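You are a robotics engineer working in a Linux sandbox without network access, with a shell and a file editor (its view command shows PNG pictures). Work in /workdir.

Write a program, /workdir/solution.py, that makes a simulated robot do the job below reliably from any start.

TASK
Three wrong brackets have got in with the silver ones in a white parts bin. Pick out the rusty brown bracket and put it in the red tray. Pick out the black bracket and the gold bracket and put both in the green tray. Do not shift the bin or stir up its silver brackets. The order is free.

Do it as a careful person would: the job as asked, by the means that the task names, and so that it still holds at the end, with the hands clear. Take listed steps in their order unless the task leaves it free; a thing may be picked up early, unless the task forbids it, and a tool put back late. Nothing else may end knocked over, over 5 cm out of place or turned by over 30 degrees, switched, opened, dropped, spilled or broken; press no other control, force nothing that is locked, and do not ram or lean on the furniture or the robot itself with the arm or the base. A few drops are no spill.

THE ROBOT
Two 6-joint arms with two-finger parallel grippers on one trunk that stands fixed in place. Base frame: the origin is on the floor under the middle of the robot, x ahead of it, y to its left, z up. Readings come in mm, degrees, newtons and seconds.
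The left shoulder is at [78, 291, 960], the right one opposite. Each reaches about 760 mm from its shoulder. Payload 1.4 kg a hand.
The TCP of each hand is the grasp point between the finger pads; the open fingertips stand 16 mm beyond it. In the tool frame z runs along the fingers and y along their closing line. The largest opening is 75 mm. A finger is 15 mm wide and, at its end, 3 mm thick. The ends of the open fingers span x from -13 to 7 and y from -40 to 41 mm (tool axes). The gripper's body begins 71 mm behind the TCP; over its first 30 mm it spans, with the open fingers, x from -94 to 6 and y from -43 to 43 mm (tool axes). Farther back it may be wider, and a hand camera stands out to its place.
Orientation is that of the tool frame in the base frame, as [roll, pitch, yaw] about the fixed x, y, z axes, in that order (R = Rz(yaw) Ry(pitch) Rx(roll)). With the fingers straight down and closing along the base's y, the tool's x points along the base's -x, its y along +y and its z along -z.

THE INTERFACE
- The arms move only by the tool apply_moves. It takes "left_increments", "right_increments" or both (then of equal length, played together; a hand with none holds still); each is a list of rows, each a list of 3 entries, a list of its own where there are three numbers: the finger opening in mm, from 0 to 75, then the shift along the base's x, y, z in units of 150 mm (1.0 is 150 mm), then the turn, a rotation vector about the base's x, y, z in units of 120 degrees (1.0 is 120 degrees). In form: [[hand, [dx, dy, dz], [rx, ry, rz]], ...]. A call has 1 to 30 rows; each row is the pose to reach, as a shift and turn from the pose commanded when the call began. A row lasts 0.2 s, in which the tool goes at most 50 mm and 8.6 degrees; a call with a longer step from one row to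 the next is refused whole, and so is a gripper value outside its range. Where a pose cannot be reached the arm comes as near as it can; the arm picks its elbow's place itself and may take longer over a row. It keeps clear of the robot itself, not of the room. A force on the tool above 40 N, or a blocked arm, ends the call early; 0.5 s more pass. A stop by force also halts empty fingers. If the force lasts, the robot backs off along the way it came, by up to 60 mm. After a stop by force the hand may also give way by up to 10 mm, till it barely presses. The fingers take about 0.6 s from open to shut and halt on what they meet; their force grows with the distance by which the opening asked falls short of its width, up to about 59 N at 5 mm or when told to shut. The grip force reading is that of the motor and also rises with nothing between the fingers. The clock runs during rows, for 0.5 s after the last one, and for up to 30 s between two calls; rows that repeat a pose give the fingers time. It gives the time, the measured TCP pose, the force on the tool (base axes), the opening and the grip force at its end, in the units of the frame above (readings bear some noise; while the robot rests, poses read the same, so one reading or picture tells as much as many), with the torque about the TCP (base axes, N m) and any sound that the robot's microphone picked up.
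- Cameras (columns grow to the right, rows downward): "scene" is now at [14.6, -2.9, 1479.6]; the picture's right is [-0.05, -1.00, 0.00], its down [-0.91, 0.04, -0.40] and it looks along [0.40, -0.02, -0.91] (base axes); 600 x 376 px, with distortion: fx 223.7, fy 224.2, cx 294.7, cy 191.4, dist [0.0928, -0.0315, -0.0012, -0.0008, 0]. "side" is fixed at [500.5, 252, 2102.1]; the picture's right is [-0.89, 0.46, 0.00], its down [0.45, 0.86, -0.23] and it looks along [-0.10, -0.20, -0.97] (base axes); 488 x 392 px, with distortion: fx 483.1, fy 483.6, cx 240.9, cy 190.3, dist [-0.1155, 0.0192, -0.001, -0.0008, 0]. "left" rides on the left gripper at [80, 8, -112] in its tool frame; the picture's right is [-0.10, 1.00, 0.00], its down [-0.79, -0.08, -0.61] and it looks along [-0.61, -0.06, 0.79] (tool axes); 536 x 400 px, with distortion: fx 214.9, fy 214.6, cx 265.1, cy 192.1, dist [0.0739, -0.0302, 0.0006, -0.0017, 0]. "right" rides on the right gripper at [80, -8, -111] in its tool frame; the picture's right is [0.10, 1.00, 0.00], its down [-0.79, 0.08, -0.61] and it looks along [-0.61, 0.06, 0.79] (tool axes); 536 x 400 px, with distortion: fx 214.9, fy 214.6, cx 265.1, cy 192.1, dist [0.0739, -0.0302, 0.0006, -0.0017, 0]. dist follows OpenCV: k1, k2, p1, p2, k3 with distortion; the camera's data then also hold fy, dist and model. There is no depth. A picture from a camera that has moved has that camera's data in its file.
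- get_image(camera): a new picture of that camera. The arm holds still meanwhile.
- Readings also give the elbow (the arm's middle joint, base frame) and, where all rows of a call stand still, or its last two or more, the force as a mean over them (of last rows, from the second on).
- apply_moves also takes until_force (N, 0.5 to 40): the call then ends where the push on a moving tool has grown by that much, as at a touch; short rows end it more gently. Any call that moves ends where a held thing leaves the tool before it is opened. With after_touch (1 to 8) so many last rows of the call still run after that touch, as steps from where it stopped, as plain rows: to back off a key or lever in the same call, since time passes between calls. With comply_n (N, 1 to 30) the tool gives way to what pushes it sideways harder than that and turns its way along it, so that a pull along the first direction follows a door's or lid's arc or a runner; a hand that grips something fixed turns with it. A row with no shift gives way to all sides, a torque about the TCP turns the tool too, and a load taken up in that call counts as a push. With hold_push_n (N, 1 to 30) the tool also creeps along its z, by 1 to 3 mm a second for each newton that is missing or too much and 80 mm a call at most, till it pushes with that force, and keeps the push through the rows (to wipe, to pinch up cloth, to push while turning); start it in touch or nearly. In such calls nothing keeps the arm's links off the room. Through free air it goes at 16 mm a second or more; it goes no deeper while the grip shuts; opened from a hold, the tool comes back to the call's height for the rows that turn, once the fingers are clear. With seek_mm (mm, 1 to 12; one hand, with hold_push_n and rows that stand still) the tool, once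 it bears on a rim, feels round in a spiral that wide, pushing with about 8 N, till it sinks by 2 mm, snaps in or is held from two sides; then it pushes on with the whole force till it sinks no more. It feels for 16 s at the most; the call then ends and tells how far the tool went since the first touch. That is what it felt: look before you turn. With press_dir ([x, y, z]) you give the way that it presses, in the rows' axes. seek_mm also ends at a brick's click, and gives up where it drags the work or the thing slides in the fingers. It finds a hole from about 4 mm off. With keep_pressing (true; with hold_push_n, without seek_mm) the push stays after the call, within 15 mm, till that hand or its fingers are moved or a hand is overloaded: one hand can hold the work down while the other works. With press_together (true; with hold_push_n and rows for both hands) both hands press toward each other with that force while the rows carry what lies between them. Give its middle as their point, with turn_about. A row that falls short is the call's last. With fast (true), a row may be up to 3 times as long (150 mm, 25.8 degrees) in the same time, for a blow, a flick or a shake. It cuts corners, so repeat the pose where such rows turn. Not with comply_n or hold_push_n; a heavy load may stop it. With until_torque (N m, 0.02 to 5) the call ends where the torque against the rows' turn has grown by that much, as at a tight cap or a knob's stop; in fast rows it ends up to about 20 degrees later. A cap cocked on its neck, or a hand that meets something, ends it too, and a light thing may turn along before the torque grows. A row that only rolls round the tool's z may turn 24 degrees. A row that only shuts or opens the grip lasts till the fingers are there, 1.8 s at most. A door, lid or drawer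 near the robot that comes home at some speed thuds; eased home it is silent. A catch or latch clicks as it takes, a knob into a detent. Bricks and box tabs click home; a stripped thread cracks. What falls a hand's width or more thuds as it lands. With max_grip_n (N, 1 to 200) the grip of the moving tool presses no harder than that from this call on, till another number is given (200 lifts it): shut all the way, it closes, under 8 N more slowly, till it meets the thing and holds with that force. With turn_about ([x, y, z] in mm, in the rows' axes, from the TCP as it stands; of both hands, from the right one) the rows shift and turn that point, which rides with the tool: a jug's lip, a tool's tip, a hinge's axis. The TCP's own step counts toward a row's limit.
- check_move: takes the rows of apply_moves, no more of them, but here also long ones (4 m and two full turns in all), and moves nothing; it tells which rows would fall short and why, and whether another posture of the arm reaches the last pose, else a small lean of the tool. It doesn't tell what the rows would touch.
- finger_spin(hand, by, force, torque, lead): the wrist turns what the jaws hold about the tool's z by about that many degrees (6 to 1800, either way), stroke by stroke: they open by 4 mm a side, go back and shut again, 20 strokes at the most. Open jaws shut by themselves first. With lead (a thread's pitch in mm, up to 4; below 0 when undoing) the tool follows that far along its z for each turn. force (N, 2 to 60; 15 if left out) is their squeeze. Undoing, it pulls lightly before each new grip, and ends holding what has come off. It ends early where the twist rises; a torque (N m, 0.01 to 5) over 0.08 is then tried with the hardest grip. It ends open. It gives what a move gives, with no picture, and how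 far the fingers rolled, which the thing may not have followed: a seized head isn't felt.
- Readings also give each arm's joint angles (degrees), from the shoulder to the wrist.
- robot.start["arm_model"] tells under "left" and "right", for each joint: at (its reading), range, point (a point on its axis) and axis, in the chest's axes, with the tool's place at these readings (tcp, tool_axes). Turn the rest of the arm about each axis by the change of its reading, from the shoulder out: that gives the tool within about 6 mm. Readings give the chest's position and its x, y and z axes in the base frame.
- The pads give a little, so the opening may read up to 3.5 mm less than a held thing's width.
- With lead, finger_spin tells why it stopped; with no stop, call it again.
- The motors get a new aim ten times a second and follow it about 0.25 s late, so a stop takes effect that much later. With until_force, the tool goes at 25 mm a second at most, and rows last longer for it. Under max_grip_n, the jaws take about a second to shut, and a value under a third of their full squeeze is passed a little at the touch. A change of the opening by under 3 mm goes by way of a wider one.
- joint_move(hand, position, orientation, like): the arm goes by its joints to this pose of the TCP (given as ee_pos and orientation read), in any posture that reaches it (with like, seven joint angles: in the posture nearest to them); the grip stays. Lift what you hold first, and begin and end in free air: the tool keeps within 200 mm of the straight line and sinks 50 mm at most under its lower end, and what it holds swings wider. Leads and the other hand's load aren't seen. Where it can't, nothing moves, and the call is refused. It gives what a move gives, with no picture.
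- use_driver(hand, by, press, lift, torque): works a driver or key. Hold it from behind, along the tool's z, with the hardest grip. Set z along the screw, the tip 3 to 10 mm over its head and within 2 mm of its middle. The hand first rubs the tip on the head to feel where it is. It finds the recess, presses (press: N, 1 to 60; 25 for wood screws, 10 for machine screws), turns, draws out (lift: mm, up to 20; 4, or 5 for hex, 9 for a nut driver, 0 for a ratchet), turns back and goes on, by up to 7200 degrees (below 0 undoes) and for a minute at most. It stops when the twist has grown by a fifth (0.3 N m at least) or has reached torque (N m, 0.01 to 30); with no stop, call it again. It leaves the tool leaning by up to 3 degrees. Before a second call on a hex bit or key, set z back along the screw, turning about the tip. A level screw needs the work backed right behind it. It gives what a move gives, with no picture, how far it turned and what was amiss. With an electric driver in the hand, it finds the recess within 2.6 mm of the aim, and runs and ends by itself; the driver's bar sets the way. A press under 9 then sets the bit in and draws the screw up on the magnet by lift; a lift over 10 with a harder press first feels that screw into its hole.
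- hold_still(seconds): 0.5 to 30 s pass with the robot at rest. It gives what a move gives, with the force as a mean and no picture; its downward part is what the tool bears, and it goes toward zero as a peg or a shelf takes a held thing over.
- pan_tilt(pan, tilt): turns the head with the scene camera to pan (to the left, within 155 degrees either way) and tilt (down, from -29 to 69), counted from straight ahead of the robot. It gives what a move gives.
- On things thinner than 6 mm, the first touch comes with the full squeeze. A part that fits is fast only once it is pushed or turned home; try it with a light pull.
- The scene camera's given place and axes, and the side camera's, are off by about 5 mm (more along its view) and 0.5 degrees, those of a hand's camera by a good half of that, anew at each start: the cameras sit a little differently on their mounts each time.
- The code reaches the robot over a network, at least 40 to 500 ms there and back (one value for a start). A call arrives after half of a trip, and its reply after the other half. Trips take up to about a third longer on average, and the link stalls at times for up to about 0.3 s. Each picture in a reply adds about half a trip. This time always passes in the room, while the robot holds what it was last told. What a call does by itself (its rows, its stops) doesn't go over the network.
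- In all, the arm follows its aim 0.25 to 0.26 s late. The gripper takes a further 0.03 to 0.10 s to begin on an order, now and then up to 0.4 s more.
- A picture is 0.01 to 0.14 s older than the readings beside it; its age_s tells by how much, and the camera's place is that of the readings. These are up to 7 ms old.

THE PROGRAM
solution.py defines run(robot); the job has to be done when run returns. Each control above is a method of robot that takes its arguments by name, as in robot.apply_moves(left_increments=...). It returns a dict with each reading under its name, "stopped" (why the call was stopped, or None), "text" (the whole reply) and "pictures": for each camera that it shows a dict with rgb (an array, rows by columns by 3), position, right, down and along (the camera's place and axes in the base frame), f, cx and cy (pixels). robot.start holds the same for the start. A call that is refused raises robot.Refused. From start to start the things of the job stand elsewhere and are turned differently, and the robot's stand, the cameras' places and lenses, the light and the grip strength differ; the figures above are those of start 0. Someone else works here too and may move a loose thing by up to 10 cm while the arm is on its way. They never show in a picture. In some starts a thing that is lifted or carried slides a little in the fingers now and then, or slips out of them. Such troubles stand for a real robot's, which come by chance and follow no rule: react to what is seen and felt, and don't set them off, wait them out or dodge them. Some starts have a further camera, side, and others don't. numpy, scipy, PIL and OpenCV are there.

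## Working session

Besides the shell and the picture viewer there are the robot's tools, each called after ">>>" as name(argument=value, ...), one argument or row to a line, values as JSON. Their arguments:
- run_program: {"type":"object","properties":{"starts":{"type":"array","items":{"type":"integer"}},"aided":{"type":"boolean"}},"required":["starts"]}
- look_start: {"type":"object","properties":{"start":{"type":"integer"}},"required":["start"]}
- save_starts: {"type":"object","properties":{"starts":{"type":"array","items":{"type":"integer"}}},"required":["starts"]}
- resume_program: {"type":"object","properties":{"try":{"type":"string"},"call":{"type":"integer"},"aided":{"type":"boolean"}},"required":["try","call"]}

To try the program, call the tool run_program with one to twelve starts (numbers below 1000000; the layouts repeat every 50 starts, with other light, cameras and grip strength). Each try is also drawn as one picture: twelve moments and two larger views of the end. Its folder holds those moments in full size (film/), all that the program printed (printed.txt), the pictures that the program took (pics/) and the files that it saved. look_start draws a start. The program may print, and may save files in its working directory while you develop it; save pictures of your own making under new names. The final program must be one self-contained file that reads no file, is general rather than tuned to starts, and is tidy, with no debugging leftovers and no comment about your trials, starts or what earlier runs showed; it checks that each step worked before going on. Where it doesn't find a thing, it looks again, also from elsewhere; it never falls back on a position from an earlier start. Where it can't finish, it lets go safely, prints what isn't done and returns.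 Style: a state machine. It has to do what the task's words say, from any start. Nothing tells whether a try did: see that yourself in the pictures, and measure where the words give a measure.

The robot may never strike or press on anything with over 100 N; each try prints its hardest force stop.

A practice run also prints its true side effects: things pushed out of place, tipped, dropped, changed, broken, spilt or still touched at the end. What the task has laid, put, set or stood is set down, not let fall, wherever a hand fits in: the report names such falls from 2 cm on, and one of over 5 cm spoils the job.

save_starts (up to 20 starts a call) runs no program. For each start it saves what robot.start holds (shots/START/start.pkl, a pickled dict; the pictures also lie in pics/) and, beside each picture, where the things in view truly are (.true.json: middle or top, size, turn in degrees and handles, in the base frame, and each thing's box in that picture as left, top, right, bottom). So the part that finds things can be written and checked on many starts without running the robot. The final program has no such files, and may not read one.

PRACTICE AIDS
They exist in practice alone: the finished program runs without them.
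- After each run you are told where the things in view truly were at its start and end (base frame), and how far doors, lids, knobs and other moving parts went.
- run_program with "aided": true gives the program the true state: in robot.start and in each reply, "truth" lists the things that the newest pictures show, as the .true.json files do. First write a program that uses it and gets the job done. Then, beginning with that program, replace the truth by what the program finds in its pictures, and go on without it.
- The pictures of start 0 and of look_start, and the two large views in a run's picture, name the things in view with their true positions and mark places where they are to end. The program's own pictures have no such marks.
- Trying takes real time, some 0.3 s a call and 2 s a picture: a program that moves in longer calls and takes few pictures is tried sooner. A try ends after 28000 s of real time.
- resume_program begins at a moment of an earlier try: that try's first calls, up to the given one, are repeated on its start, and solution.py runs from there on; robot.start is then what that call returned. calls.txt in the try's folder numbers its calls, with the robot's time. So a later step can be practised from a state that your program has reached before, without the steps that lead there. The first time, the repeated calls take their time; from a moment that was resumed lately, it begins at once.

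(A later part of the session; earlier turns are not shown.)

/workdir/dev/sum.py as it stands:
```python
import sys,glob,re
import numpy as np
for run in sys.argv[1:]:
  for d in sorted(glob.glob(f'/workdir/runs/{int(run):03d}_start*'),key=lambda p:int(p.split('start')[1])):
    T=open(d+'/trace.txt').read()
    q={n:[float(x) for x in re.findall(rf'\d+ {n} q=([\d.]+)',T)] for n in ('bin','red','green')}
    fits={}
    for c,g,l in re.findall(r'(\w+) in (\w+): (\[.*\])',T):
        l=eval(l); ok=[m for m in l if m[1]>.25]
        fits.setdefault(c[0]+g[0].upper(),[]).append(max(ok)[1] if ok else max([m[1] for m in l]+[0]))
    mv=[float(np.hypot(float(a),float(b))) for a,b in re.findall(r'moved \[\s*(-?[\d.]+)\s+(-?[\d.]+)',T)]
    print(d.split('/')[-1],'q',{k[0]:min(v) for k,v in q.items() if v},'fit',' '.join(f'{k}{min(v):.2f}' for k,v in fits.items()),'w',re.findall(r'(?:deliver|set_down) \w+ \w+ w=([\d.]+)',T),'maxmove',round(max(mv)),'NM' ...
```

>>> run_program(
  starts=[86,88,90,91,92,93,95,96,97,98,99,78],
)

```text
start 86: the program ran to its end; ended at 174 s after 79 calls; force stops 0; side effects: none; picture: runs/019_start86/film.png
truly, at the start (base frame, mm): black bracket middle [426.0, 20.0, 824.0], turned 0.0 degrees; pass tray middle [507.0, 235.0, 794.0], turned 94.0 degrees; yellow zinc bracket middle [426.0, -7.0, 824.0], turned 0.0 degrees; rusty bracket middle [426.0, 47.0, 824.0], turned 0.0 degrees; reject tray middle [392.0, -241.0, 794.0], turned -171.0 degrees; steel bracket middle [474.0, 57.0, 824.0], turned -179.0 degrees; steel bracket middle [474.0, -19.0, 826.0], turned -13.0 degrees; steel bracket middle [478.0, 41.0, 824.0], turned 177.0 degrees; steel bracket middle [473.0, -2.0, 829.0], turned 153.0 degrees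; white parts bin middle [450.0, 20.0, 813.0], turned -90.0 degrees; steel bracket middle [467.0, 12.0, 824.0], turned 117.0 degrees; steel bracket middle [475.0, 12.0, 827.0], turned 165.0 degrees; steel bracket middle [485.0, 26.0, 826.0], turned -93.0 degrees; steel bracket middle [492.0, 3.0, 831.0], turned 85.0 degrees; steel bracket middle [621.0, 274.0, 784.0], turned -26.0 degrees; steel bracket middle [621.0, 340.0, 783.0], turned 8.0 degrees
truly, at the end (base frame, mm): black bracket middle [509.0, 214.0, 788.0], turned -9.0 degrees; pass tray middle [507.0, 235.0, 794.0], turned 94.0 degrees; yellow zinc bracket middle [509.0, 255.0, 788.0], turned 11.0 degrees; rusty bracket middle [395.0, -241.0, 788.0], turned 7.0 degrees; reject tray middle [392.0, -241.0, 794.0], turned -171.0 degrees; steel bracket middle [474.0, 57.0, 824.0], turned -179.0 degrees; steel bracket middle [474.0, -19.0, 826.0], turned -13.0 degrees; steel bracket middle [621.0, 340.0, 783.0], turned 8.0 degrees; steel bracket middle [478.0, 41.0, 824.0], turned 177.0 degrees; steel bracket middle [621.0, 274.0, 784.0], turned -26.0 degrees; steel bracket middle [473.0, -2.0, 829.0], turned 153.0 degrees; steel bracket middle [472.0, 1.0, 829.0], turned 153.0 degrees; white parts bin middle [450.0, 20.0, 813.0], turned -90.0 degrees; steel bracket middle [485.0, 26.0, 826.0], turned -93.0 degrees; steel bracket middle [467.0, 12.0, 824.0], turned 118.0 degrees; steel bracket middle [475.0, 12.0, 827.0], turned 165.0 degrees
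truly, parts that move: lamp button slides from 0 (shut) to 2 (open) mm: -0 at the start, -0 to -0 on the way, -0 at the end
80 calls; {'survey': 1, 'approach': 3, 'grasp': 3, 'deliver': 3}

start 88: the program ran to its end; ended at 164 s after 79 calls; force stops 0; side effects: none; picture: runs/019_start88/film.png
truly, at the start (base frame, mm): black bracket middle [376.0, -30.0, 824.0], turned 0.0 degrees; pass tray middle [453.0, 127.0, 794.0], turned 52.0 degrees; yellow zinc bracket middle [376.0, -57.0, 824.0], turned 0.0 degrees; rusty bracket middle [376.0, -3.0, 824.0], turned 0.0 degrees; reject tray middle [495.0, -192.0, 794.0], turned -105.0 degrees; steel bracket middle [424.0, -69.0, 826.0], turned -13.0 degrees; steel bracket middle [427.0, -68.0, 824.0], turned -11.0 degrees; steel bracket middle [423.0, -52.0, 829.0], turned 153.0 degrees; steel bracket middle [422.0, -49.0, 829.0], turned 153.0 degrees; steel bracket middle [424.0, 7.0, 824.0], turned -179.0 degrees; steel bracket middle [417.0, -38.0, 824.0], turned 117.0 degrees; steel bracket middle [428.0, -9.0, 824.0], turned 177.0 degrees; steel bracket middle [425.0, -38.0, 827.0], turned 165.0 degrees; steel bracket middle [442.0, -47.0, 831.0], turned 85.0 degrees; white parts bin middle [400.0, -30.0, 813.0], turned -90.0 degrees; steel bracket middle [435.0, -24.0, 826.0], turned -93.0 degrees
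truly, at the end (base frame, mm): black bracket middle [467.0, 140.0, 788.0], turned -34.0 degrees; pass tray middle [453.0, 127.0, 794.0], turned 52.0 degrees; yellow zinc bracket middle [441.0, 110.0, 788.0], turned -40.0 degrees; rusty bracket middle [494.0, -194.0, 788.0], turned 14.0 degrees; reject tray middle [495.0, -192.0, 794.0], turned -105.0 degrees; steel bracket middle [424.0, -69.0, 826.0], turned -13.0 degrees; steel bracket middle [571.0, 290.0, 783.0], turned 8.0 degrees; steel bracket middle [427.0, -68.0, 824.0], turned -11.0 degrees; steel bracket middle [423.0, -52.0, 829.0], turned 153.0 degrees; steel bracket middle [422.0, -50.0, 829.0], turned 153.0 degrees; steel bracket middle [571.0, 224.0, 784.0], turned -26.0 degrees; pocket tray middle [582.0, 430.0, 784.0], turned -90.0 degrees; steel bracket middle [417.0, -38.0, 824.0], turned 118.0 degrees; steel bracket middle [442.0, -47.0, 831.0], turned 86.0 degrees; steel bracket middle [425.0, -38.0, 827.0], turned 165.0 degrees; lamp button middle [596.0, -476.0, 802.0], slid to -0.0 (shut 0.0, open 2.0)
truly, parts that move: lamp button slides from 0 (shut) to 2 (open) mm: -0 at the start, -0 to -0 on the way, -0 at the end
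80 calls; {'survey': 1, 'approach': 3, 'grasp': 3, 'deliver': 3}

start 90: the program ran to its end; ended at 198 s after 88 calls; force stops 0; side effects: none; picture: runs/019_start90/film.png
truly, at the start (base frame, mm): black bracket middle [426.0, 20.0, 824.0], turned 0.0 degrees; pass tray middle [486.0, 214.0, 794.0], turned -38.0 degrees; yellow zinc bracket middle [426.0, -7.0, 824.0], turned 0.0 degrees; rusty bracket middle [426.0, 47.0, 824.0], turned 0.0 degrees; reject tray middle [350.0, -147.0, 794.0], turned -143.0 degrees; steel bracket middle [474.0, 57.0, 824.0], turned -179.0 degrees; steel bracket middle [474.0, -19.0, 826.0], turned -13.0 degrees; steel bracket middle [478.0, 41.0, 824.0], turned 177.0 degrees; white parts bin middle [450.0, 20.0, 813.0], turned -90.0 degrees; steel bracket middle [467.0, 12.0, 824.0], turned 117.0 degrees; steel bracket middle [475.0, 12.0, 827.0], turned 165.0 degrees; steel bracket middle [485.0, 26.0, 826.0], turned -93.0 degrees; steel bracket middle [492.0, 3.0, 831.0], turned 85.0 degrees; steel bracket middle [621.0, 274.0, 784.0], turned -26.0 degrees; steel bracket middle [621.0, 340.0, 783.0], turned 8.0 degrees; steel bracket middle [675.0, 200.0, 784.0], turned -85.0 degrees
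truly, at the end (base frame, mm): black bracket middle [471.0, 229.0, 788.0], turned 50.0 degrees; pass tray middle [486.0, 214.0, 794.0], turned -38.0 degrees; yellow zinc bracket middle [503.0, 204.0, 788.0], turned 48.0 degrees; rusty bracket middle [352.0, -145.0, 788.0], turned 31.0 degrees; reject tray middle [350.0, -147.0, 794.0], turned -143.0 degrees; steel bracket middle [474.0, 57.0, 824.0], turned -179.0 degrees; steel bracket middle [621.0, 340.0, 783.0], turned 8.0 degrees; steel bracket middle [478.0, 41.0, 824.0], turned 177.0 degrees; steel bracket middle [474.0, -19.0, 826.0], turned -13.0 degrees; steel bracket middle [621.0, 274.0, 784.0], turned -26.0 degrees; steel bracket middle [473.0, -2.0, 829.0], turned 153.0 degrees; white parts bin middle [450.0, 20.0, 813.0], turned -90.0 degrees; steel bracket middle [472.0, 1.0, 829.0], turned 153.0 degrees; steel bracket middle [485.0, 26.0, 826.0], turned -93.0 degrees; steel bracket middle [467.0, 12.0, 824.0], turned 118.0 degrees; steel bracket middle [475.0, 12.0, 827.0], turned 165.0 degrees
truly, parts that move: right cupboard left door turns from 0 (shut) to 100 (open) degrees: 0 at the start, 0 to 0 on the way, 0 at the end
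89 calls; {'survey': 1, 'approach': 3, 'grasp': 3, 'deliver': 3}

start 91: the program ran to its end; ended at 206 s after 85 calls; force stops 0; side effects: none; picture: runs/019_start91/film.png
truly, at the start (base frame, mm): black bracket middle [476.0, 20.0, 824.0], turned 0.0 degrees; pass tray middle [449.0, 249.0, 794.0], turned 91.0 degrees; yellow zinc bracket middle [476.0, -7.0, 824.0], turned 0.0 degrees; rusty bracket middle [476.0, 47.0, 824.0], turned 0.0 degrees; reject tray middle [398.0, -206.0, 794.0], turned 132.0 degrees; steel bracket middle [524.0, 57.0, 824.0], turned -179.0 degrees; white parts bin middle [500.0, 20.0, 813.0], turned -90.0 degrees; steel bracket middle [528.0, 41.0, 824.0], turned 177.0 degrees; steel bracket middle [517.0, 12.0, 824.0], turned 117.0 degrees; steel bracket middle [525.0, 12.0, 827.0], turned 165.0 degrees; steel bracket middle [522.0, 1.0, 829.0], turned 153.0 degrees; steel bracket middle [535.0, 26.0, 826.0], turned -93.0 degrees; steel bracket middle [523.0, -2.0, 829.0], turned 153.0 degrees; steel bracket middle [524.0, -19.0, 826.0], turned -13.0 degrees; steel bracket middle [542.0, 3.0, 831.0], turned 85.0 degrees; steel bracket middle [527.0, -18.0, 824.0], turned -11.0 degrees
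truly, at the end (base frame, mm): black bracket middle [445.0, 271.0, 788.0], turned -2.0 degrees; pass tray middle [449.0, 249.0, 794.0], turned 91.0 degrees; yellow zinc bracket middle [452.0, 228.0, 788.0], turned -9.0 degrees; rusty bracket middle [401.0, -204.0, 788.0], turned 21.0 degrees; reject tray middle [398.0, -206.0, 794.0], turned 132.0 degrees; steel bracket middle [524.0, 57.0, 824.0], turned -179.0 degrees; steel bracket middle [524.0, -19.0, 826.0], turned -13.0 degrees; steel bracket middle [527.0, -18.0, 824.0], turned -11.0 degrees
86 calls; {'survey': 1, 'approach': 3, 'grasp': 3, 'deliver': 3}

start 92: the program ran to its end; ended at 175 s after 86 calls; force stops 0; side effects: none; picture: runs/019_start92/film.png
truly, at the start (base frame, mm): black bracket middle [426.0, 20.0, 824.0], turned 0.0 degrees; pass tray middle [390.0, 226.0, 794.0], turned -100.0 degrees; yellow zinc bracket middle [426.0, -7.0, 824.0], turned 0.0 degrees; rusty bracket middle [426.0, 47.0, 824.0], turned 0.0 degrees; reject tray middle [555.0, -195.0, 794.0], turned -66.0 degrees; steel bracket middle [474.0, -19.0, 826.0], turned -13.0 degrees; steel bracket middle [474.0, 57.0, 824.0], turned -179.0 degrees; steel bracket middle [477.0, -18.0, 824.0], turned -11.0 degrees; steel bracket middle [473.0, -2.0, 829.0], turned 153.0 degrees; steel bracket middle [472.0, 1.0, 829.0], turned 153.0 degrees; steel bracket middle [478.0, 41.0, 824.0], turned 177.0 degrees; steel bracket middle [467.0, 12.0, 824.0], turned 117.0 degrees; white parts bin middle [450.0, 20.0, 813.0], turned -90.0 degrees; steel bracket middle [475.0, 12.0, 827.0], turned 165.0 degrees; steel bracket middle [492.0, 3.0, 831.0], turned 85.0 degrees; steel bracket middle [485.0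, 26.0, 826.0], turned -93.0 degrees
truly, at the end (base frame, mm): black bracket middle [393.0, 246.0, 788.0], turned -10.0 degrees; pass tray middle [390.0, 226.0, 794.0], turned -100.0 degrees; yellow zinc bracket middle [386.0, 206.0, 788.0], turned -18.0 degrees; rusty bracket middle [553.0, -194.0, 788.0], turned 14.0 degrees; reject tray middle [555.0, -195.0, 794.0], turned -66.0 degrees; steel bracket middle [474.0, 57.0, 824.0], turned -179.0 degrees; steel bracket middle [621.0, 340.0, 783.0], turned 8.0 degrees; steel bracket middle [478.0, 41.0, 824.0], turned 177.0 degrees; steel bracket middle [474.0, -19.0, 826.0], turned -13.0 degrees; steel bracket middle [621.0, 274.0, 784.0], turned -26.0 degrees; steel bracket middle [477.0, -18.0, 824.0], turned -11.0 degrees; white parts bin middle [450.0, 20.0, 813.0], turned -90.0 degrees; steel bracket middle [485.0, 26.0, 826.0], turned -93.0 degrees; steel bracket middle [473.0, -2.0, 829.0], turned 153.0 degrees; steel bracket middle [467.0, 12.0, 824.0], turned 118.0 degrees; steel bracket middle [472.0, 1.0, 829.0], turned 153.0 degrees
87 calls; {'survey': 1, 'approach': 3, 'grasp': 3, 'deliver': 3}

start 93: the program ran to its end; ended at 169 s after 80 calls; force stops 0; side effects: none; picture: runs/019_start93/film.png
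truly, at the start (base frame, mm): black bracket middle [476.0, 70.0, 824.0], turned 0.0 degrees; pass tray middle [524.0, 304.0, 794.0], turned 5.0 degrees; yellow zinc bracket middle [476.0, 43.0, 824.0], turned 0.0 degrees; rusty bracket middle [476.0, 97.0, 824.0], turned 0.0 degrees; reject tray middle [488.0, -122.0, 794.0], turned 118.0 degrees; steel bracket middle [524.0, 107.0, 824.0], turned -179.0 degrees; white parts bin middle [500.0, 70.0, 813.0], turned -90.0 degrees; steel bracket middle [517.0, 62.0, 824.0], turned 117.0 degrees; steel bracket middle [528.0, 91.0, 824.0], turned 177.0 degrees; steel bracket middle [525.0, 62.0, 827.0], turned 165.0 degrees; steel bracket middle [522.0, 51.0, 829.0], turned 153.0 degrees; steel bracket middle [523.0, 48.0, 829.0], turned 153.0 degrees; steel bracket middle [535.0, 76.0, 826.0], turned -93.0 degrees; steel bracket middle [524.0, 31.0, 826.0], turned -13.0 degrees; steel bracket middle [527.0, 32.0, 824.0], turned -11.0 degrees; steel bracket middle [542.0, 53.0, 831.0], turned 85.0 degrees
truly, at the end (base frame, mm): black bracket middle [508.0, 299.0, 789.0], turned -42.0 degrees; pass tray middle [524.0, 304.0, 794.0], turned 5.0 degrees; yellow zinc bracket middle [545.0, 305.0, 788.0], turned -73.0 degrees; rusty bracket middle [494.0, -118.0, 789.0], turned 26.0 degrees; reject tray middle [488.0, -122.0, 794.0], turned 118.0 degrees; steel bracket middle [524.0, 107.0, 824.0], turned -179.0 degrees; steel bracket middle [528.0, 91.0, 824.0], turned 177.0 degrees; white parts bin middle [500.0, 70.0, 813.0], turned -90.0 degrees
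81 calls; {'survey': 1, 'approach': 3, 'grasp': 3, 'deliver': 3}

start 95: the program ran to its end; ended at 209 s after 93 calls; force stops 0; side effects: none; picture: runs/019_start95/film.png
truly, at the start (base frame, mm): black bracket middle [476.0, 20.0, 824.0], turned 0.0 degrees; pass tray middle [549.0, 215.0, 794.0], turned 148.0 degrees; yellow zinc bracket middle [476.0, -7.0, 824.0], turned 0.0 degrees; rusty bracket middle [476.0, 47.0, 824.0], turned 0.0 degrees; reject tray middle [423.0, -138.0, 794.0], turned -75.0 degrees; steel bracket middle [524.0, -19.0, 826.0], turned -13.0 degrees; white parts bin middle [500.0, 20.0, 813.0], turned -90.0 degrees; steel bracket middle [522.0, 1.0, 829.0], turned 153.0 degrees; steel bracket middle [523.0, -2.0, 829.0], turned 153.0 degrees; steel bracket middle [517.0, 12.0, 824.0], turned 117.0 degrees; steel bracket middle [527.0, -18.0, 824.0], turned -11.0 degrees; steel bracket middle [525.0, 12.0, 827.0], turned 165.0 degrees; steel bracket middle [542.0, 3.0, 831.0], turned 85.0 degrees; steel bracket middle [528.0, 41.0, 824.0], turned 177.0 degrees; steel bracket middle [535.0, 26.0, 826.0], turned -93.0 degrees; steel bracket middle [524.0, 57.0, 824.0], turned -179.0 degrees
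truly, at the end (base frame, mm): black bracket middle [532.0, 228.0, 788.0], turned 64.0 degrees; pass tray middle [549.0, 215.0, 794.0], turned 148.0 degrees; yellow zinc bracket middle [569.0, 206.0, 788.0], turned 47.0 degrees; rusty bracket middle [422.0, -139.0, 788.0], turned 17.0 degrees; reject tray middle [423.0, -138.0, 794.0], turned -75.0 degrees; steel bracket middle [524.0, 57.0, 824.0], turned -179.0 degrees; steel bracket middle [528.0, 41.0, 824.0], turned 177.0 degrees
94 calls; {'survey': 1, 'approach': 3, 'grasp': 3, 'deliver': 3}

start 96: the program ran to its end; ended at 182 s after 86 calls; force stops 0; side effects: none; picture: runs/019_start96/film.png
truly, at the start (base frame, mm): black bracket middle [476.0, 20.0, 824.0], turned 0.0 degrees; pass tray middle [429.0, 175.0, 794.0], turned 75.0 degrees; yellow zinc bracket middle [476.0, -7.0, 824.0], turned 0.0 degrees; rusty bracket middle [476.0, 47.0, 824.0], turned 0.0 degrees; reject tray middle [458.0, -153.0, 794.0], turned 56.0 degrees; steel bracket middle [524.0, 57.0, 824.0], turned -179.0 degrees; white parts bin middle [500.0, 20.0, 813.0], turned -90.0 degrees; steel bracket middle [528.0, 41.0, 824.0], turned 177.0 degrees; steel bracket middle [517.0, 12.0, 824.0], turned 117.0 degrees; steel bracket middle [525.0, 12.0, 827.0], turned 165.0 degrees; steel bracket middle [522.0, 1.0, 829.0], turned 153.0 degrees; steel bracket middle [523.0, -2.0, 829.0], turned 153.0 degrees; steel bracket middle [535.0, 26.0, 826.0], turned -93.0 degrees; steel bracket middle [524.0, -19.0, 826.0], turned -13.0 degrees; steel bracket middle [542.0, 3.0, 831.0], turned 85.0 degrees; steel bracket middle [527.0, -18.0, 824.0], turned -11.0 degrees
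truly, at the end (base frame, mm): black bracket middle [437.0, 196.0, 788.0], turned -11.0 degrees; pass tray middle [429.0, 175.0, 794.0], turned 75.0 degrees; yellow zinc bracket middle [423.0, 156.0, 788.0], turned -18.0 degrees; rusty bracket middle [462.0, -151.0, 788.0], turned 21.0 degrees; reject tray middle [458.0, -153.0, 794.0], turned 56.0 degrees; steel bracket middle [524.0, 57.0, 824.0], turned -179.0 degrees; steel bracket middle [524.0, -19.0, 826.0], turned -13.0 degrees
87 calls; {'survey': 1, 'approach': 3, 'grasp': 3, 'deliver': 3}

start 97: the program ran to its end; ended at 190 s after 83 calls; force stops 0; side effects: none; picture: runs/019_start97/film.png
truly, at the start (base frame, mm): black bracket middle [426.0, 20.0, 824.0], turned 0.0 degrees; pass tray middle [401.0, 228.0, 794.0], turned -28.0 degrees; yellow zinc bracket middle [426.0, -7.0, 824.0], turned 0.0 degrees; rusty bracket middle [426.0, 47.0, 824.0], turned 0.0 degrees; reject tray middle [392.0, -120.0, 794.0], turned 149.0 degrees; steel bracket middle [474.0, -19.0, 826.0], turned -13.0 degrees; steel bracket middle [477.0, -18.0, 824.0], turned -11.0 degrees; steel bracket middle [473.0, -2.0, 829.0], turned 153.0 degrees; steel bracket middle [472.0, 1.0, 829.0], turned 153.0 degrees; steel bracket middle [474.0, 57.0, 824.0], turned -179.0 degrees; steel bracket middle [467.0, 12.0, 824.0], turned 117.0 degrees; steel bracket middle [475.0, 12.0, 827.0], turned 165.0 degrees; steel bracket middle [478.0, 41.0, 824.0], turned 177.0 degrees; steel bracket middle [492.0, 3.0, 831.0], turned 85.0 degrees; white parts bin middle [450.0, 20.0, 813.0], turned -90.0 degrees; steel bracket middle [485.0, 26.0, 826.0], turned -93.0 degrees
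truly, at the end (base frame, mm): black bracket middle [382.0, 239.0, 788.0], turned 67.0 degrees; pass tray middle [401.0, 228.0, 794.0], turned -28.0 degrees; yellow zinc bracket middle [421.0, 222.0, 788.0], turned 53.0 degrees; rusty bracket middle [394.0, -118.0, 788.0], turned 28.0 degrees; reject tray middle [392.0, -120.0, 794.0], turned 149.0 degrees; steel bracket middle [474.0, 57.0, 824.0], turned -179.0 degrees; steel bracket middle [621.0, 340.0, 783.0], turned 8.0 degrees; steel bracket middle [474.0, -19.0, 826.0], turned -13.0 degrees; steel bracket middle [478.0, 41.0, 824.0], turned 177.0 degrees; steel bracket middle [477.0, -18.0, 824.0], turned -11.0 degrees; steel bracket middle [621.0, 274.0, 784.0], turned -26.0 degrees; steel bracket middle [473.0, -2.0, 829.0], turned 153.0 degrees; steel bracket middle [472.0, 1.0, 829.0], turned 153.0 degrees; white parts bin middle [450.0, 20.0, 813.0], turned -90.0 degrees; steel bracket middle [485.0, 26.0, 826.0], turned -93.0 degrees; steel bracket middle [467.0, 12.0, 824.0], turned 118.0 degrees
truly, parts that move: lamp button slides from 0 (shut) to 2 (open) mm: -0 at the start, -0 to -0 on the way, -0 at the end
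84 calls; {'survey': 1, 'approach': 3, 'grasp': 3, 'deliver': 3}

start 98: the program ran to its end; ended at 171 s after 83 calls; force stops 0; side effects: none; picture: runs/019_start98/film.png
truly, at the start (base frame, mm): black bracket middle [426.0, 20.0, 824.0], turned 0.0 degrees; pass tray middle [500.0, 247.0, 794.0], turned -140.0 degrees; yellow zinc bracket middle [426.0, -7.0, 824.0], turned 0.0 degrees; rusty bracket middle [426.0, 47.0, 824.0], turned 0.0 degrees; reject tray middle [451.0, -205.0, 794.0], turned -151.0 degrees; steel bracket middle [474.0, 57.0, 824.0], turned -179.0 degrees; steel bracket middle [478.0, 41.0, 824.0], turned 177.0 degrees; steel bracket middle [474.0, -19.0, 826.0], turned -13.0 degrees; steel bracket middle [477.0, -18.0, 824.0], turned -11.0 degrees; white parts bin middle [450.0, 20.0, 813.0], turned -90.0 degrees; steel bracket middle [467.0, 12.0, 824.0], turned 117.0 degrees; steel bracket middle [473.0, -2.0, 829.0], turned 153.0 degrees; steel bracket middle [472.0, 1.0, 829.0], turned 153.0 degrees; steel bracket middle [475.0, 12.0, 827.0], turned 165.0 degrees; steel bracket middle [485.0, 26.0, 826.0], turned -93.0 degrees; steel bracket middle [492.0, 3.0, 831.0], turned 85.0 degrees
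truly, at the end (base frame, mm): black bracket middle [515.0, 259.0, 788.0], turned -49.0 degrees; pass tray middle [500.0, 247.0, 794.0], turned -140.0 degrees; yellow zinc bracket middle [485.0, 235.0, 788.0], turned -53.0 degrees; rusty bracket middle [452.0, -205.0, 788.0], turned 13.0 degrees; reject tray middle [451.0, -205.0, 794.0], turned -151.0 degrees; steel bracket middle [474.0, 57.0, 824.0], turned -179.0 degrees; steel bracket middle [621.0, 340.0, 783.0], turned 8.0 degrees; steel bracket middle [478.0, 41.0, 824.0], turned 177.0 degrees; steel bracket middle [474.0, -19.0, 826.0], turned -13.0 degrees; steel bracket middle [621.0, 274.0, 784.0], turned -26.0 degrees; steel bracket middle [477.0, -18.0, 824.0], turned -11.0 degrees; steel bracket middle [473.0, -2.0, 829.0], turned 153.0 degrees; white parts bin middle [450.0, 20.0, 813.0], turned -90.0 degrees; steel bracket middle [472.0, 1.0, 829.0], turned 153.0 degrees; steel bracket middle [485.0, 26.0, 826.0], turned -93.0 degrees; steel bracket middle [467.0, 12.0, 824.0], turned 118.0 degrees
84 calls; {'survey': 1, 'approach': 3, 'grasp': 3, 'deliver': 3}

start 99: the program ran to its end; ended at 191 s after 91 calls; force stops 0; side effects: none; picture: runs/019_start99/film.png
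truly, at the start (base frame, mm): black bracket middle [426.0, -30.0, 824.0], turned 0.0 degrees; pass tray middle [357.0, 168.0, 794.0], turned -133.0 degrees; yellow zinc bracket middle [426.0, -57.0, 824.0], turned 0.0 degrees; rusty bracket middle [426.0, -3.0, 824.0], turned 0.0 degrees; reject tray middle [469.0, -257.0, 794.0], turned 0.0 degrees; steel bracket middle [474.0, -69.0, 826.0], turned -13.0 degrees; steel bracket middle [473.0, -52.0, 829.0], turned 153.0 degrees; steel bracket middle [472.0, -49.0, 829.0], turned 153.0 degrees; steel bracket middle [467.0, -38.0, 824.0], turned 117.0 degrees; steel bracket middle [475.0, -38.0, 827.0], turned 165.0 degrees; white parts bin middle [450.0, -30.0, 813.0], turned -90.0 degrees; steel bracket middle [492.0, -47.0, 831.0], turned 85.0 degrees; steel bracket middle [485.0, -24.0, 826.0], turned -93.0 degrees; steel bracket middle [478.0, -9.0, 824.0], turned 177.0 degrees; steel bracket middle [474.0, 7.0, 824.0], turned -179.0 degrees; steel bracket middle [621.0, 224.0, 784.0], turned -26.0 degrees
truly, at the end (base frame, mm): black bracket middle [345.0, 151.0, 788.0], turned -42.0 degrees; pass tray middle [357.0, 168.0, 794.0], turned -133.0 degrees; yellow zinc bracket middle [374.0, 181.0, 789.0], turned -38.0 degrees; rusty bracket middle [471.0, -257.0, 788.0], turned 3.0 degrees; reject tray middle [469.0, -257.0, 794.0], turned 0.0 degrees; steel bracket middle [474.0, -69.0, 826.0], turned -13.0 degrees; steel bracket middle [477.0, -68.0, 824.0], turned -11.0 degrees; steel bracket middle [473.0, -52.0, 829.0], turned 153.0 degrees; steel bracket middle [472.0, -50.0, 829.0], turned 153.0 degrees; steel bracket middle [467.0, -39.0, 824.0], turned 118.0 degrees; steel bracket middle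 [492.0, -47.0, 831.0], turned 86.0 degrees; steel bracket middle [475.0, -38.0, 827.0], turned 165.0 degrees; steel bracket middle [621.0, 290.0, 783.0], turned 8.0 degrees; white parts bin middle [450.0, -30.0, 813.0], turned -90.0 degrees; steel bracket middle [474.0, 7.0, 824.0], turned -179.0 degrees; steel bracket middle [621.0, 224.0, 784.0], turned -26.0 degrees
truly, parts that move: lamp button slides from 0 (shut) to 2 (open) mm: -0 at the start, -0 to -0 on the way, -0 at the end
92 calls; {'survey': 1, 'approach': 3, 'grasp': 3, 'deliver': 3}

start 78: the program ran to its end; ended at 214 s after 90 calls; force stops 0; side effects: none; picture: runs/019_start78/film.png
truly, at the start (base frame, mm): black bracket middle [287.0, 315.0, 824.0], turned 45.0 degrees; pass tray middle [136.0, 537.0, 794.0], turned -118.0 degrees; yellow zinc bracket middle [306.0, 296.0, 824.0], turned 45.0 degrees; rusty bracket middle [268.0, 334.0, 824.0], turned 45.0 degrees; reject tray middle [409.0, 93.0, 794.0], turned 132.0 degrees; steel bracket middle [334.0, 334.0, 829.0], turned -162.0 degrees; steel bracket middle [336.0, 333.0, 829.0], turned -162.0 degrees; steel bracket middle [327.0, 345.0, 827.0], turned -150.0 degrees; steel bracket middle [322.0, 339.0, 824.0], turned 162.0 degrees; steel bracket middle [346.0, 350.0, 831.0], turned 130.0 degrees; steel bracket middle [309.0, 366.0, 824.0], turned -138.0 degrees; steel bracket middle [324.0, 361.0, 826.0], turned -48.0 degrees; steel bracket middle [295.0, 376.0, 824.0], turned -134.0 degrees; steel bracket middle [349.0, 322.0, 826.0], turned 32.0 degrees; steel bracket middle [350.0, 325.0, 824.0], turned 34.0 degrees; white parts bin middle [304.0, 332.0, 813.0], turned -45.0 degrees
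truly, at the end (base frame, mm): black bracket middle [125.0, 519.0, 788.0], turned 152.0 degrees; pass tray middle [136.0, 537.0, 794.0], turned -118.0 degrees; yellow zinc bracket middle [145.0, 558.0, 788.0], turned 150.0 degrees; rusty bracket middle [411.0, 91.0, 788.0], turned -29.0 degrees; reject tray middle [409.0, 93.0, 794.0], turned 132.0 degrees; steel bracket middle [295.0, 376.0, 824.0], turned -134.0 degrees; steel bracket middle [309.0, 366.0, 824.0], turned -138.0 degrees; steel bracket middle [325.0, 361.0, 826.0], turned -48.0 degrees; steel bracket middle [246.0, 633.0, 784.0], turned 19.0 degrees; steel bracket middle [327.0, 345.0, 827.0], turned -150.0 degrees; steel bracket middle [322.0, 339.0, 824.0], turned 163.0 degrees; steel bracket middle [346.0, 350.0, 831.0], turned 131.0 degrees; steel bracket middle [334.0, 334.0, 829.0], turned -162.0 degrees; steel bracket middle [336.0, 333.0, 829.0], turned -162.0 degrees; white parts bin middle [304.0, 332.0, 813.0], turned -45.0 degrees; steel bracket middle [198.0, 680.0, 783.0], turned 53.0 degrees
truly, parts that move: right cupboard left door turns from 0 (shut) to 100 (open) degrees: 0 at the start, 0 to 0 on the way, 0 at the end; lamp button slides from 0 (shut) to 2 (open) mm: -0 at the start, -0 to -0 on the way, -0 at the end
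91 calls; {'survey': 1, 'approach': 3, 'grasp': 3, 'deliver': 3}
```

```bash
cd /workdir && cat build.sh && export OMP_NUM_THREADS=1 OPENBLAS_NUM_THREADS=1 && python dev/sum.py 19 | tail -60
```

```text
#!/bin/bash
# build.sh dev [fault file] | final
cd /workdir
cat src/[a-y]_*.py > solution.py
if [ "$1" = dev ]; then cat src/z_dev.py $2 >> solution.py; fi
python -c "import ast;ast.parse(open('solution.py').read())" && wc -l solution.py
019_start78 q {'b': 0.7, 'r': 0.91, 'g': 0.92} fit gB0.71 bB0.64 rB0.56 rR0.77 gG0.93 bG0.80 w ['13.8', '13.6', '13.3', '13.2', '13.3', '13.2'] maxmove 11 NM 0 steerF 0 !! 0 snd 0
019_start86 q {'b': 0.75, 'r': 0.89, 'g': 0.84} fit gB0.69 bB0.63 rB0.56 rR0.72 gG0.89 bG0.30 w ['13.6', '13.5', '13.6', '13.6', '13.5', '13.5'] maxmove 10 NM 0 steerF 0 !! 0 snd 0
019_start88 q {'b': 0.75, 'r': 0.85, 'g': 0.81} fit gB0.66 bB0.66 rB0.52 rR0.68 gG0.69 bG0.58 w ['13.5', '13.5', '13.2', '13.2', '13.6', '13.6'] maxmove 15 NM 0 steerF 0 !! 0 snd 0
019_start90 q {'b': 0.76, 'r': 0.82, 'g': 0.92} fit gB0.73 bB0.65 rB0.62 rR0.68 gG0.87 bG0.56 w ['13.5', '13.5', '13.4', '13.3', '13.4', '13.4'] maxmove 10 NM 0 steerF 0 !! 0 snd 0
019_start91 q {'b': 0.79, 'r': 0.86, 'g': 0.75} fit gB0.76 bB0.66 rB0.51 rR0.79 gG0.87 bG0.55 w ['13.7', '13.6', '13.4', '13.4', '13.5', '13.4'] maxmove 14 NM 0 steerF 0 !! 0 snd 0
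019_start92 q {'b': 0.8, 'r': 0.83, 'g': 0.87} fit gB0.68 bB0.65 rB0.63 rR0.79 gG0.51 bG0.48 w ['13.4', '13.4', '13.6', '13.5', '13.6', '13.6'] maxmove 13 NM 0 steerF 0 !! 0 snd 0
019_start93 q {'b': 0.74, 'r': 0.75, 'g': 0.81} fit gB0.68 bB0.58 rB0.47 rR0.88 gG0.64 bG0.48 w ['13.4', '13.4', '14.0', '13.9', '13.3', '13.3'] maxmove 32 NM 0 steerF 0 !! 0 snd 0
019_start95 q {'b': 0.69, 'r': 0.76, 'g': 0.85} fit gB0.71 bB0.66 rB0.41 rR0.58 gG0.69 bG0.11 w ['13.2', '13.2', '13.5', '13.5', '13.5', '13.5'] maxmove 25 NM 0 steerF 0 !! 0 snd 0
019_start96 q {'b': 0.74, 'r': 0.78, 'g': 0.74} fit gB0.72 bB0.58 rB0.52 rR0.55 gG0.82 bG0.46 w ['13.8', '13.8', '13.4', '13.4', '13.3', '13.3'] maxmove 19 NM 0 steerF 0 !! 0 snd 0
019_start97 q {'b': 0.75, 'r': 0.85, 'g': 0.82} fit gB0.70 bB0.62 rB0.63 rR0.84 gG0.95 bG0.64 w ['13.6', '13.6', '13.4', '13.4', '13.6', '13.5'] maxmove 16 NM 0 steerF 0 !! 0 snd 0
019_start98 q {'b': 0.79, 'r': 0.95, 'g': 0.83} fit gB0.70 bB0.67 rB0.63 rR0.76 gG0.66 bG0.57 w ['13.5', '13.5', '13.3', '13.3', '13.6', '13.5'] maxmove 17 NM 0 steerF 0 !! 0 snd 0
019_start99 q {'b': 0.78, 'r': 0.93, 'g': 0.69} fit gB0.66 bB0.64 rB0.57 rR0.50 gG0.65 bG0.65 w ['13.3', '13.3', '13.5', '13.5', '13.6', '13.5'] maxmove 14 NM 0 steerF 0 !! 0 snd 0
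```

```bash
cd /workdir && wc -l src/* && cat src/h_job.py
```

```text
  105 src/a_geometry.py
  121 src/b_models.py
  129 src/c_view.py
  214 src/d_arm.py
   93 src/e_find.py
  116 src/f_bracket.py
  123 src/g_plan.py
  406 src/h_job.py
  104 src/z_dev.py
 1411 total
# ------------------------------------------------------------------------------------- the job

NEAR, FAR = (130, 150, 175, 200, 230), (260, 300)      # distances from which a hand camera looks
OVER, HOVER = 34.0, 11.0        # stops above a grip: over the walls, and with the fingertips over the bracket
OPENINGS = (23, 19)             # of the fingers round a bracket, the roomiest first
ATTEMPTS, AIMS = 8, 4           # limits to the tries at one bracket, and to the approaches within a try
BLOCKS, SURVEYS = 8, 4          # limits to stopped moves and to surveys


@dataclass(eq=False)
class Bracket:
    """What is known of one of the wrong brackets."""
    colour: str
    tray: str
    ground: str = "bin"             # what it was last known to be in or on
    pose: np.ndarray = None         # in the frame of that ground
    eye: np.ndarray = None          # from where it was seen there
    laid: bool = False              # set down in its tray, or past being taken up there again
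    seen_after: int = None          # how many picks had been made when it was last seen in its tray
    snagged: bool = False           # it has met the tray's rim on its way down
    attempts: int = 0
    failed_arm: Arm = None


class Job:
    """The state machine: each state is a method that returns the next one, or None at the end."""

    def __init__(self, robot):
        self.robot = robot
        self.arms = [Arm(robot, side) for side in ("left", "right")]
        self.arm = None                     # the arm at work; the other one is parked
        self.front = robot.start["head pan, tilt"][0]       # direction of the work from the robot
        self.places = {}                    # poses of the bin and the trays
        self.measured = set()               # those of them that the arm at work has measured
        self.mistaken = []                  # points where a container was sought in vain
        self.brackets = [Bracket(colour, tray) for colour, tray in DESTINATION.items()]
        self.bracket = self.grip = self.release = None      # the work in hand
        self.surveys = self.aims = self.picks = self.blocks = 0

    def run(self):
        state = self.survey
        while state is not None and self.blocks < BLOCKS + 2:
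            try:
                state = state()
            except Slipped:
                state = self.recover
            except (Blocked, self.robot.Refused):
                self.blocks += 1
                state = self.back_off if self.blocks < BLOCKS else self.give_up
        for bracket in self.brackets:
            if bracket.seen_after is None:
                print(f"Not done: the {bracket.colour} bracket was not seen in the {bracket.tray} tray.")

    # States

    def survey(self):
        """Find roughly where the bin and the trays stand."""
        self.surveys += 1
        for view in self.overviews():
            for name in [name for name in SHAPES if name not in self.places]:
                spotted = spot_bins(view, self.spot(0, 0), 350) if name == "bin" else spot_trays(view, name)
                for frame in reversed(spotted):
                    if all(length(frame[:3, 3] - point) > 30 for point in self.mistaken):
                        self.places[name] = frame
            if "bin" in self.places:
                self.front = heading(self.places["bin"][:3, 3])
            if len(self.places) == len(SHAPES):
                return self.choose
        self.mistaken.clear()
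        return self.choose

    def choose(self):
        """Take on the next bracket, with the arm that is best placed for it.

        A bracket is done with when it has been seen in its tray since the last pick.
        """
        if len(self.places) < len(SHAPES) and self.surveys < SURVEYS:
            return self.survey
        waiting = [bracket for bracket in self.brackets
                   if bracket.seen_after != self.picks and bracket.attempts < ATTEMPTS
                   and {"bin", bracket.tray, bracket.ground} <= {"table", *self.places}]
        if not waiting:
            return self.finish
        self.bracket = bracket = min(waiting, key=lambda bracket: bracket.laid)
        bracket.attempts, self.aims = bracket.attempts + 1, 0
        ends = np.array([self.whereabouts(bracket)[:2, 3], self.places[bracket.tray][:2, 3]])
        self.use(min(self.arms, key=lambda arm: (arm is bracket.failed_arm, length(ends - arm.points[0, :2]).max())))
        return self.scout

    def scout(self):
        """Let the arm's own camera measure the bin, and the tray that is to take the bracket."""
        arm, bracket = self.arm, self.bracket
        self.rise()
        arm.set_opening(OPENINGS[0])
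        if arm.aligned or self.visit("bin", FAR):
            if bracket.laid or bracket.tray in self.measured or self.visit(bracket.tray):
                return self.locate
        bracket.failed_arm = arm
        return self.choose

    def locate(self):
        """Look for the bracket where it was last known to be, then ever farther from there."""
        bracket = self.bracket
        for name, patch in self.hiding_places():
            for view in self.views(name, patch):
                ground = Ground(view, name, patch, self.places)
                for other in self.brackets:
                    if other is not bracket and other.ground == name != "table":
                        self.seek(other, ground)
                if self.seek(bracket, ground):
                    return self.choose if bracket.laid else self.approach
            if name not in ("table", *self.places):
                return self.choose
        bracket.failed_arm, bracket.seen_after = self.arm, None
        bracket.attempts += 2
        return self.choose

    def approach(self):
        """Plan a grip, and bring the open fingers over the bracket.

        One that has fallen into its own tray is taken up to be set down properly, if there is room.
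        """
        arm, bracket = self.arm, self.bracket
        self.aims += 1
        if self.aims > AIMS:
            return self.choose
        planned, home = self.whereabouts(bracket), bracket.ground == bracket.tray
        openings = OPENINGS if bracket.ground in SHAPES else (31, *OPENINGS)
        self.grip = plan_grip(arm, planned, self.places, self.neighbours(), openings, least_gap=3 if home else 0)
        if self.grip is None or self.plan_release() is None:
            bracket.laid, bracket.failed_arm = home, arm
            return self.choose
        arm.set_opening(self.grip.opening)
        self.travel(raised(planned @ self.grip.relative, OVER))
        return self.confirm

    def confirm(self):
        """See from close by that the bracket lies as planned; if not, plan anew."""
        bracket, view = self.bracket, self.arm.look()
        planned, walled = self.whereabouts(bracket), bracket.ground in SHAPES
        if not self.measure(view, bracket.ground):
            return self.choose
        if length(self.whereabouts(bracket)[:3, 3] - planned[:3, 3]) > 10:
            return self.approach
        # From this low a wall may hide much of the bracket, so between walls only a clear sight counts.
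        ground = Ground(view, bracket.ground, on_table(planned), self.places, radius=30)
        seen = ground.find(bracket.colour, strictness=2.4 if walled else 0.5)
        if seen is None:
            return self.grasp if walled else self.choose
        along, across, _ = np.abs((seen - bracket.pose)[:3, 3] @ turn("z", heading(bracket.pose[:3, 0]))[:3, :3])
        if walled and along < 16 and across < 3.5:
            return self.grasp
        if not walled and max(along, across) < 5 and abs(seen[:3, 0] @ planned[:3, 0]) > 0.95:
            bracket.pose[:2, 3] = seen[:2, 3]
            return self.grasp
        corrected = perch((bracket.eye, bracket.pose), (ground.eye, seen)) if walled else seen
        if corrected is None:
            return self.choose
        bracket.pose = corrected
        return self.approach

    def grasp(self):
        """Lower the fingers round the bracket and close them."""
        arm, bracket = self.arm, self.bracket
        goal = bracket.pose @ self.grip.relative
        if (self.steer(bracket.ground, goal, HOVER, (3, 1.4, 4)) > (5, 2, 6)).any():
            return self.choose
        # If the bracket lies on others, the fingers come to rest early, and close there.
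        if (self.steer(bracket.ground, goal, 0, (4, 2.5, 2)) > (7, 3.5, HOVER)).any():
            return self.choose
        arm.set_opening(0)
        if not EMPTY < arm.width < 17.5:
            arm.set_opening(self.grip.opening)
            return self.choose
        arm.load = inverse(self.grip.relative)
        self.picks += 1
        return self.deliver

    def deliver(self):
        """Carry the bracket to just above a free spot in its tray."""
        bracket, trusted = self.bracket, False
        for _ in range(3):
            tray = self.places[bracket.tray]
            self.release = self.plan_release()
            if self.release is None:
                bracket.failed_arm = self.arm
                break
            self.travel(raised(tray @ self.release, OVER))
            if (self.steer(bracket.tray, self.release, OVER, (3, 3, 5)) < (5, 5, 8)).all() or trusted:
                return self.set_down
            if not self.visit(bracket.tray, FAR):
                break
            trusted = length(self.places[bracket.tray][:3, 3] - tray[:3, 3]) < 10
        return self.put_back

    def set_down(self):
        """Lower the bracket past the tray's rim to its floor, and let it go."""
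        arm, bracket = self.arm, self.bracket
        goal = self.places[bracket.tray] @ self.release
        for height in (9, 0):
            arm.move(raised(goal, height), pace=8, learn=False)
            if arm.pose[2, 3] > goal[2, 3] + 16:
                bracket.snagged = True
                raise Blocked
        self.measure(arm.look(), bracket.tray)
        if length((self.places[bracket.tray] @ self.release - goal)[:2, 3]) > 12:
            return self.deliver
        bracket.ground, bracket.pose, bracket.laid = bracket.tray, self.release @ arm.load, True
        self.let_go()
        return self.locate

    def put_back(self):
        """Lay the bracket down where it was taken from."""
        bracket = self.bracket
        goal = bracket.pose @ self.grip.relative
        self.travel(raised(self.frame(bracket.ground) @ goal, OVER))
        self.steer(bracket.ground, goal, OVER, (3, 2, 5))
        self.arm.move(raised(self.frame(bracket.ground) @ goal, 2), pace=8, learn=False)
        self.let_go()
        return self.choose

    def recover(self):
        """Note where the bracket slipped out of the fingers, so that the search begins there."""
        self.bracket.ground, self.bracket.pose = "table", self.arm.pose @ self.arm.load
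        self.let_go()
        return self.choose

    def back_off(self):
        """Lift the hand clear after a move was stopped."""
        if self.arm is None:
            return self.choose
        self.rise()
        return self.choose if self.arm.load is None else self.deliver if self.blocks % 2 else self.put_back

    def give_up(self):
        """Lower a held bracket straight down to whatever lies below it, and let it go there."""
        arm = self.arm
        if arm is not None and arm.load is not None:
            below = [rim_level(name) - SHAPES[name].depth for name, frame in self.places.items()
                     if (np.abs((inverse(frame) @ arm.pose)[:2, 3]) < SHAPES[name].outer).all()]
            height = lowest(arm.pose, arm.extent()) - max(below, default=TABLE_Z)
            with contextlib.suppress(Blocked):
                arm.move(raised(arm.pose, 2 - height), pace=8, learn=False)
            self.let_go()
        return self.finish

    def finish(self):
        """Take both hands clear."""
        self.use(None)

    # What is where

    def frame(self, ground):
        return self.places[ground] if ground in SHAPES else np.eye(4)

    def whereabouts(self, bracket):
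        return self.frame(bracket.ground) @ (np.eye(4) if bracket.pose is None else bracket.pose)

    def neighbours(self):
        """Points of the other brackets, as far as they have been seen."""
        known = [other for other in self.brackets if other is not self.bracket and other.pose is not None
                 and other.ground in (*self.places, "table")]
        return np.reshape([carry(self.whereabouts(other), BRACKET_POINTS) for other in known], (-1, 3))

    def spot(self, ahead, aside):
        """A point of the table, counted from where the bin may be expected."""
        return carry(turn("z", self.front), [[450 + ahead, aside, TABLE_Z]])[0]

    def hiding_places(self):
        """The containers and some patches of table, in order of distance from where the bracket last was."""
        last = on_table(self.whereabouts(self.bracket))
        places = [(length(frame[:2, 3] - last[:2, 3]) - 60, name, frame) for name, frame in self.places.items()]
        places += [(0, "table", last)] + [(120, "table", last @ turn("z", yaw) @ pose((110, 0, 0)) @ turn("z", -yaw))
                                          for yaw in range(0, 360, 60)]
        return [(name, frame) for _, name, frame in sorted(places, key=lambda place: place[0])]

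    def seek(self, bracket, ground):
        """Note where a bracket lies, if it shows on this ground."""
        seen = ground.find(bracket.colour)
        if seen is not None:
            bracket.ground, bracket.pose, bracket.eye = ground.name, seen, ground.eye
            bracket.laid &= ground.name == bracket.tray
            bracket.seen_after = self.picks if bracket.laid else None
        return seen is not None

    def plan_release(self):
        """Brackets that share a tray get one half of it each, as long as that works."""
        bracket = self.bracket
        shared = sum(other.tray == bracket.tray for other in self.brackets) > 1
        for spots in ((-21, 21), (0,)) if shared and not bracket.snagged else ((0,),):
            release = plan_release(self.arm, self.grip, self.whereabouts(bracket), bracket.tray, self.places,
                                   self.neighbours(), spots)
            if release is not None:
                return release
        return None

    # Moves

    def use(self, chosen):
        """Set one arm to work, or none, and park the rest high and to their own sides."""
        if chosen is not self.arm:
            self.measured.clear()
        if self.arm is not None:
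            self.rise()
        for arm in self.arms:
            bearing = arm.bearing(self.spot(0, 0)) + (50 if arm.side == "left" else -50)
            rest = pose((*arm.points[0, :2], TABLE_Z + 240)) @ turn("z", bearing) @ pose((220, 0, 0)) @ DOWN
            if arm is not chosen and length(arm.pose[:3, 3] - rest[:3, 3]) > 25:
                arm.move(rest)
        self.arm = chosen

    def rise(self):
        """Lift the hand straight up to the travel level."""
        missing = CLEAR_Z - lowest(self.arm.pose, self.arm.extent())
        if missing > 4:
            self.arm.move(raised(self.arm.pose, missing), pace=15)

    def travel(self, target):
        """Go to a pose by way of the travel level."""
        self.rise()
        self.arm.move(raised(target, max(CLEAR_Z - lowest(target, self.arm.extent()), 0)), target)

    def steer(self, ground, goal, height, tolerance):
        """Bring the tool to a height over a goal, checking by camera; gives the miss along, across and up."""
        for _ in range(5):
            self.arm.move(raised(self.frame(ground) @ goal, height), pace=8)
            if ground in SHAPES and not self.measure(self.arm.look(), ground):
                return np.full(3, np.inf)
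            miss = difference(self.arm.pose, raised(self.frame(ground) @ goal, height))[:3]
            resting = height == 0 and miss[2] > 5
            miss = np.abs(miss @ turn("z", heading(self.arm.pose[:3, 1]) - 90)[:3, :3])
            if (miss < tolerance).all() or miss.max() > 12 or resting:
                break
        return miss

    def let_go(self):
        self.arm.load = None
        self.arm.set_opening(self.grip.opening)

    # Looks

    def overviews(self):
        """Views of the whole work place: from the head, then from the hands."""
        for pan in (0, 0, 45, -45):
            self.use(None)
            self.robot.pan_tilt(pan=self.front + pan, tilt=57.0)
            yield View(self.robot.get_image(camera="scene")["pictures"]["scene"])
        for ahead, aside in itertools.product((0, 130), (270, -270, 0)):
            spot = self.spot(ahead, aside)
            self.use(min(self.arms, key=lambda arm: length(spot[:2] - arm.points[0, :2])))
            view = self.look("table", pose(spot), FAR, ())
            if view is not None:
                yield view

    def look(self, name, frame, distances, earlier):
        """Take the hand camera over a container or a patch of table; gives its view, or None."""
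        arm = self.arm
        target = plan_look(arm, name, frame, distances, earlier, self.places)
        if target is None:
            return None
        self.travel(target)
        view = arm.look()
        if arm.load is None and len(arm.finger_views) < 3:
            arm.calibrate(view)
        return arm.dress(view)

    def views(self, name, patch=None, distances=NEAR):
        """Views of a container, which is measured in each, or of a patch of table, from different sides.

        A container that doesn't show is sought from higher up and toward the robot, where the
        camera sees least; if that fails too, it is forgotten.
        """
        eyes, shown = [], False
        for attempt in range(4 if name in SHAPES else 1):
            aim, lost = self.places.get(name, patch), attempt > 0 and not shown
            if lost:
                aim = pose(turn("z", self.arm.bearing(aim[:3, 3]))[:3, 0] * -35 * (attempt - 1)) @ aim
            view = self.look(name, aim, FAR if lost else distances, eyes)
            if view is None:
                break
            eyes.append(view.eye)
            if self.measure(view, name):
                shown = True
                if length(self.places.get(name, patch)[:3, 3] - aim[:3, 3]) < 45:
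                    yield view
        if eyes and not shown and self.arm.load is None:
            self.mistaken.append(self.places.pop(name)[:3, 3])

    def visit(self, name, distances=NEAR):
        return next(self.views(name, None, distances), None) is not None

    def measure(self, view, name):
        """Update a container's place, and the arm's offsets, from a hand camera's view."""
        if name in SHAPES:
            frame = measure_container(view, name, self.places[name], 1.0 if self.arm.aligned else 5.0,
                                      name in self.measured)
            if frame is None:
                return False
            self.places[name] = self.arm.align(frame, rim_level(name))
            self.arm.dress(view)
            self.measured.add(name)
        return True


def run(robot):
    Job(robot).run()
```

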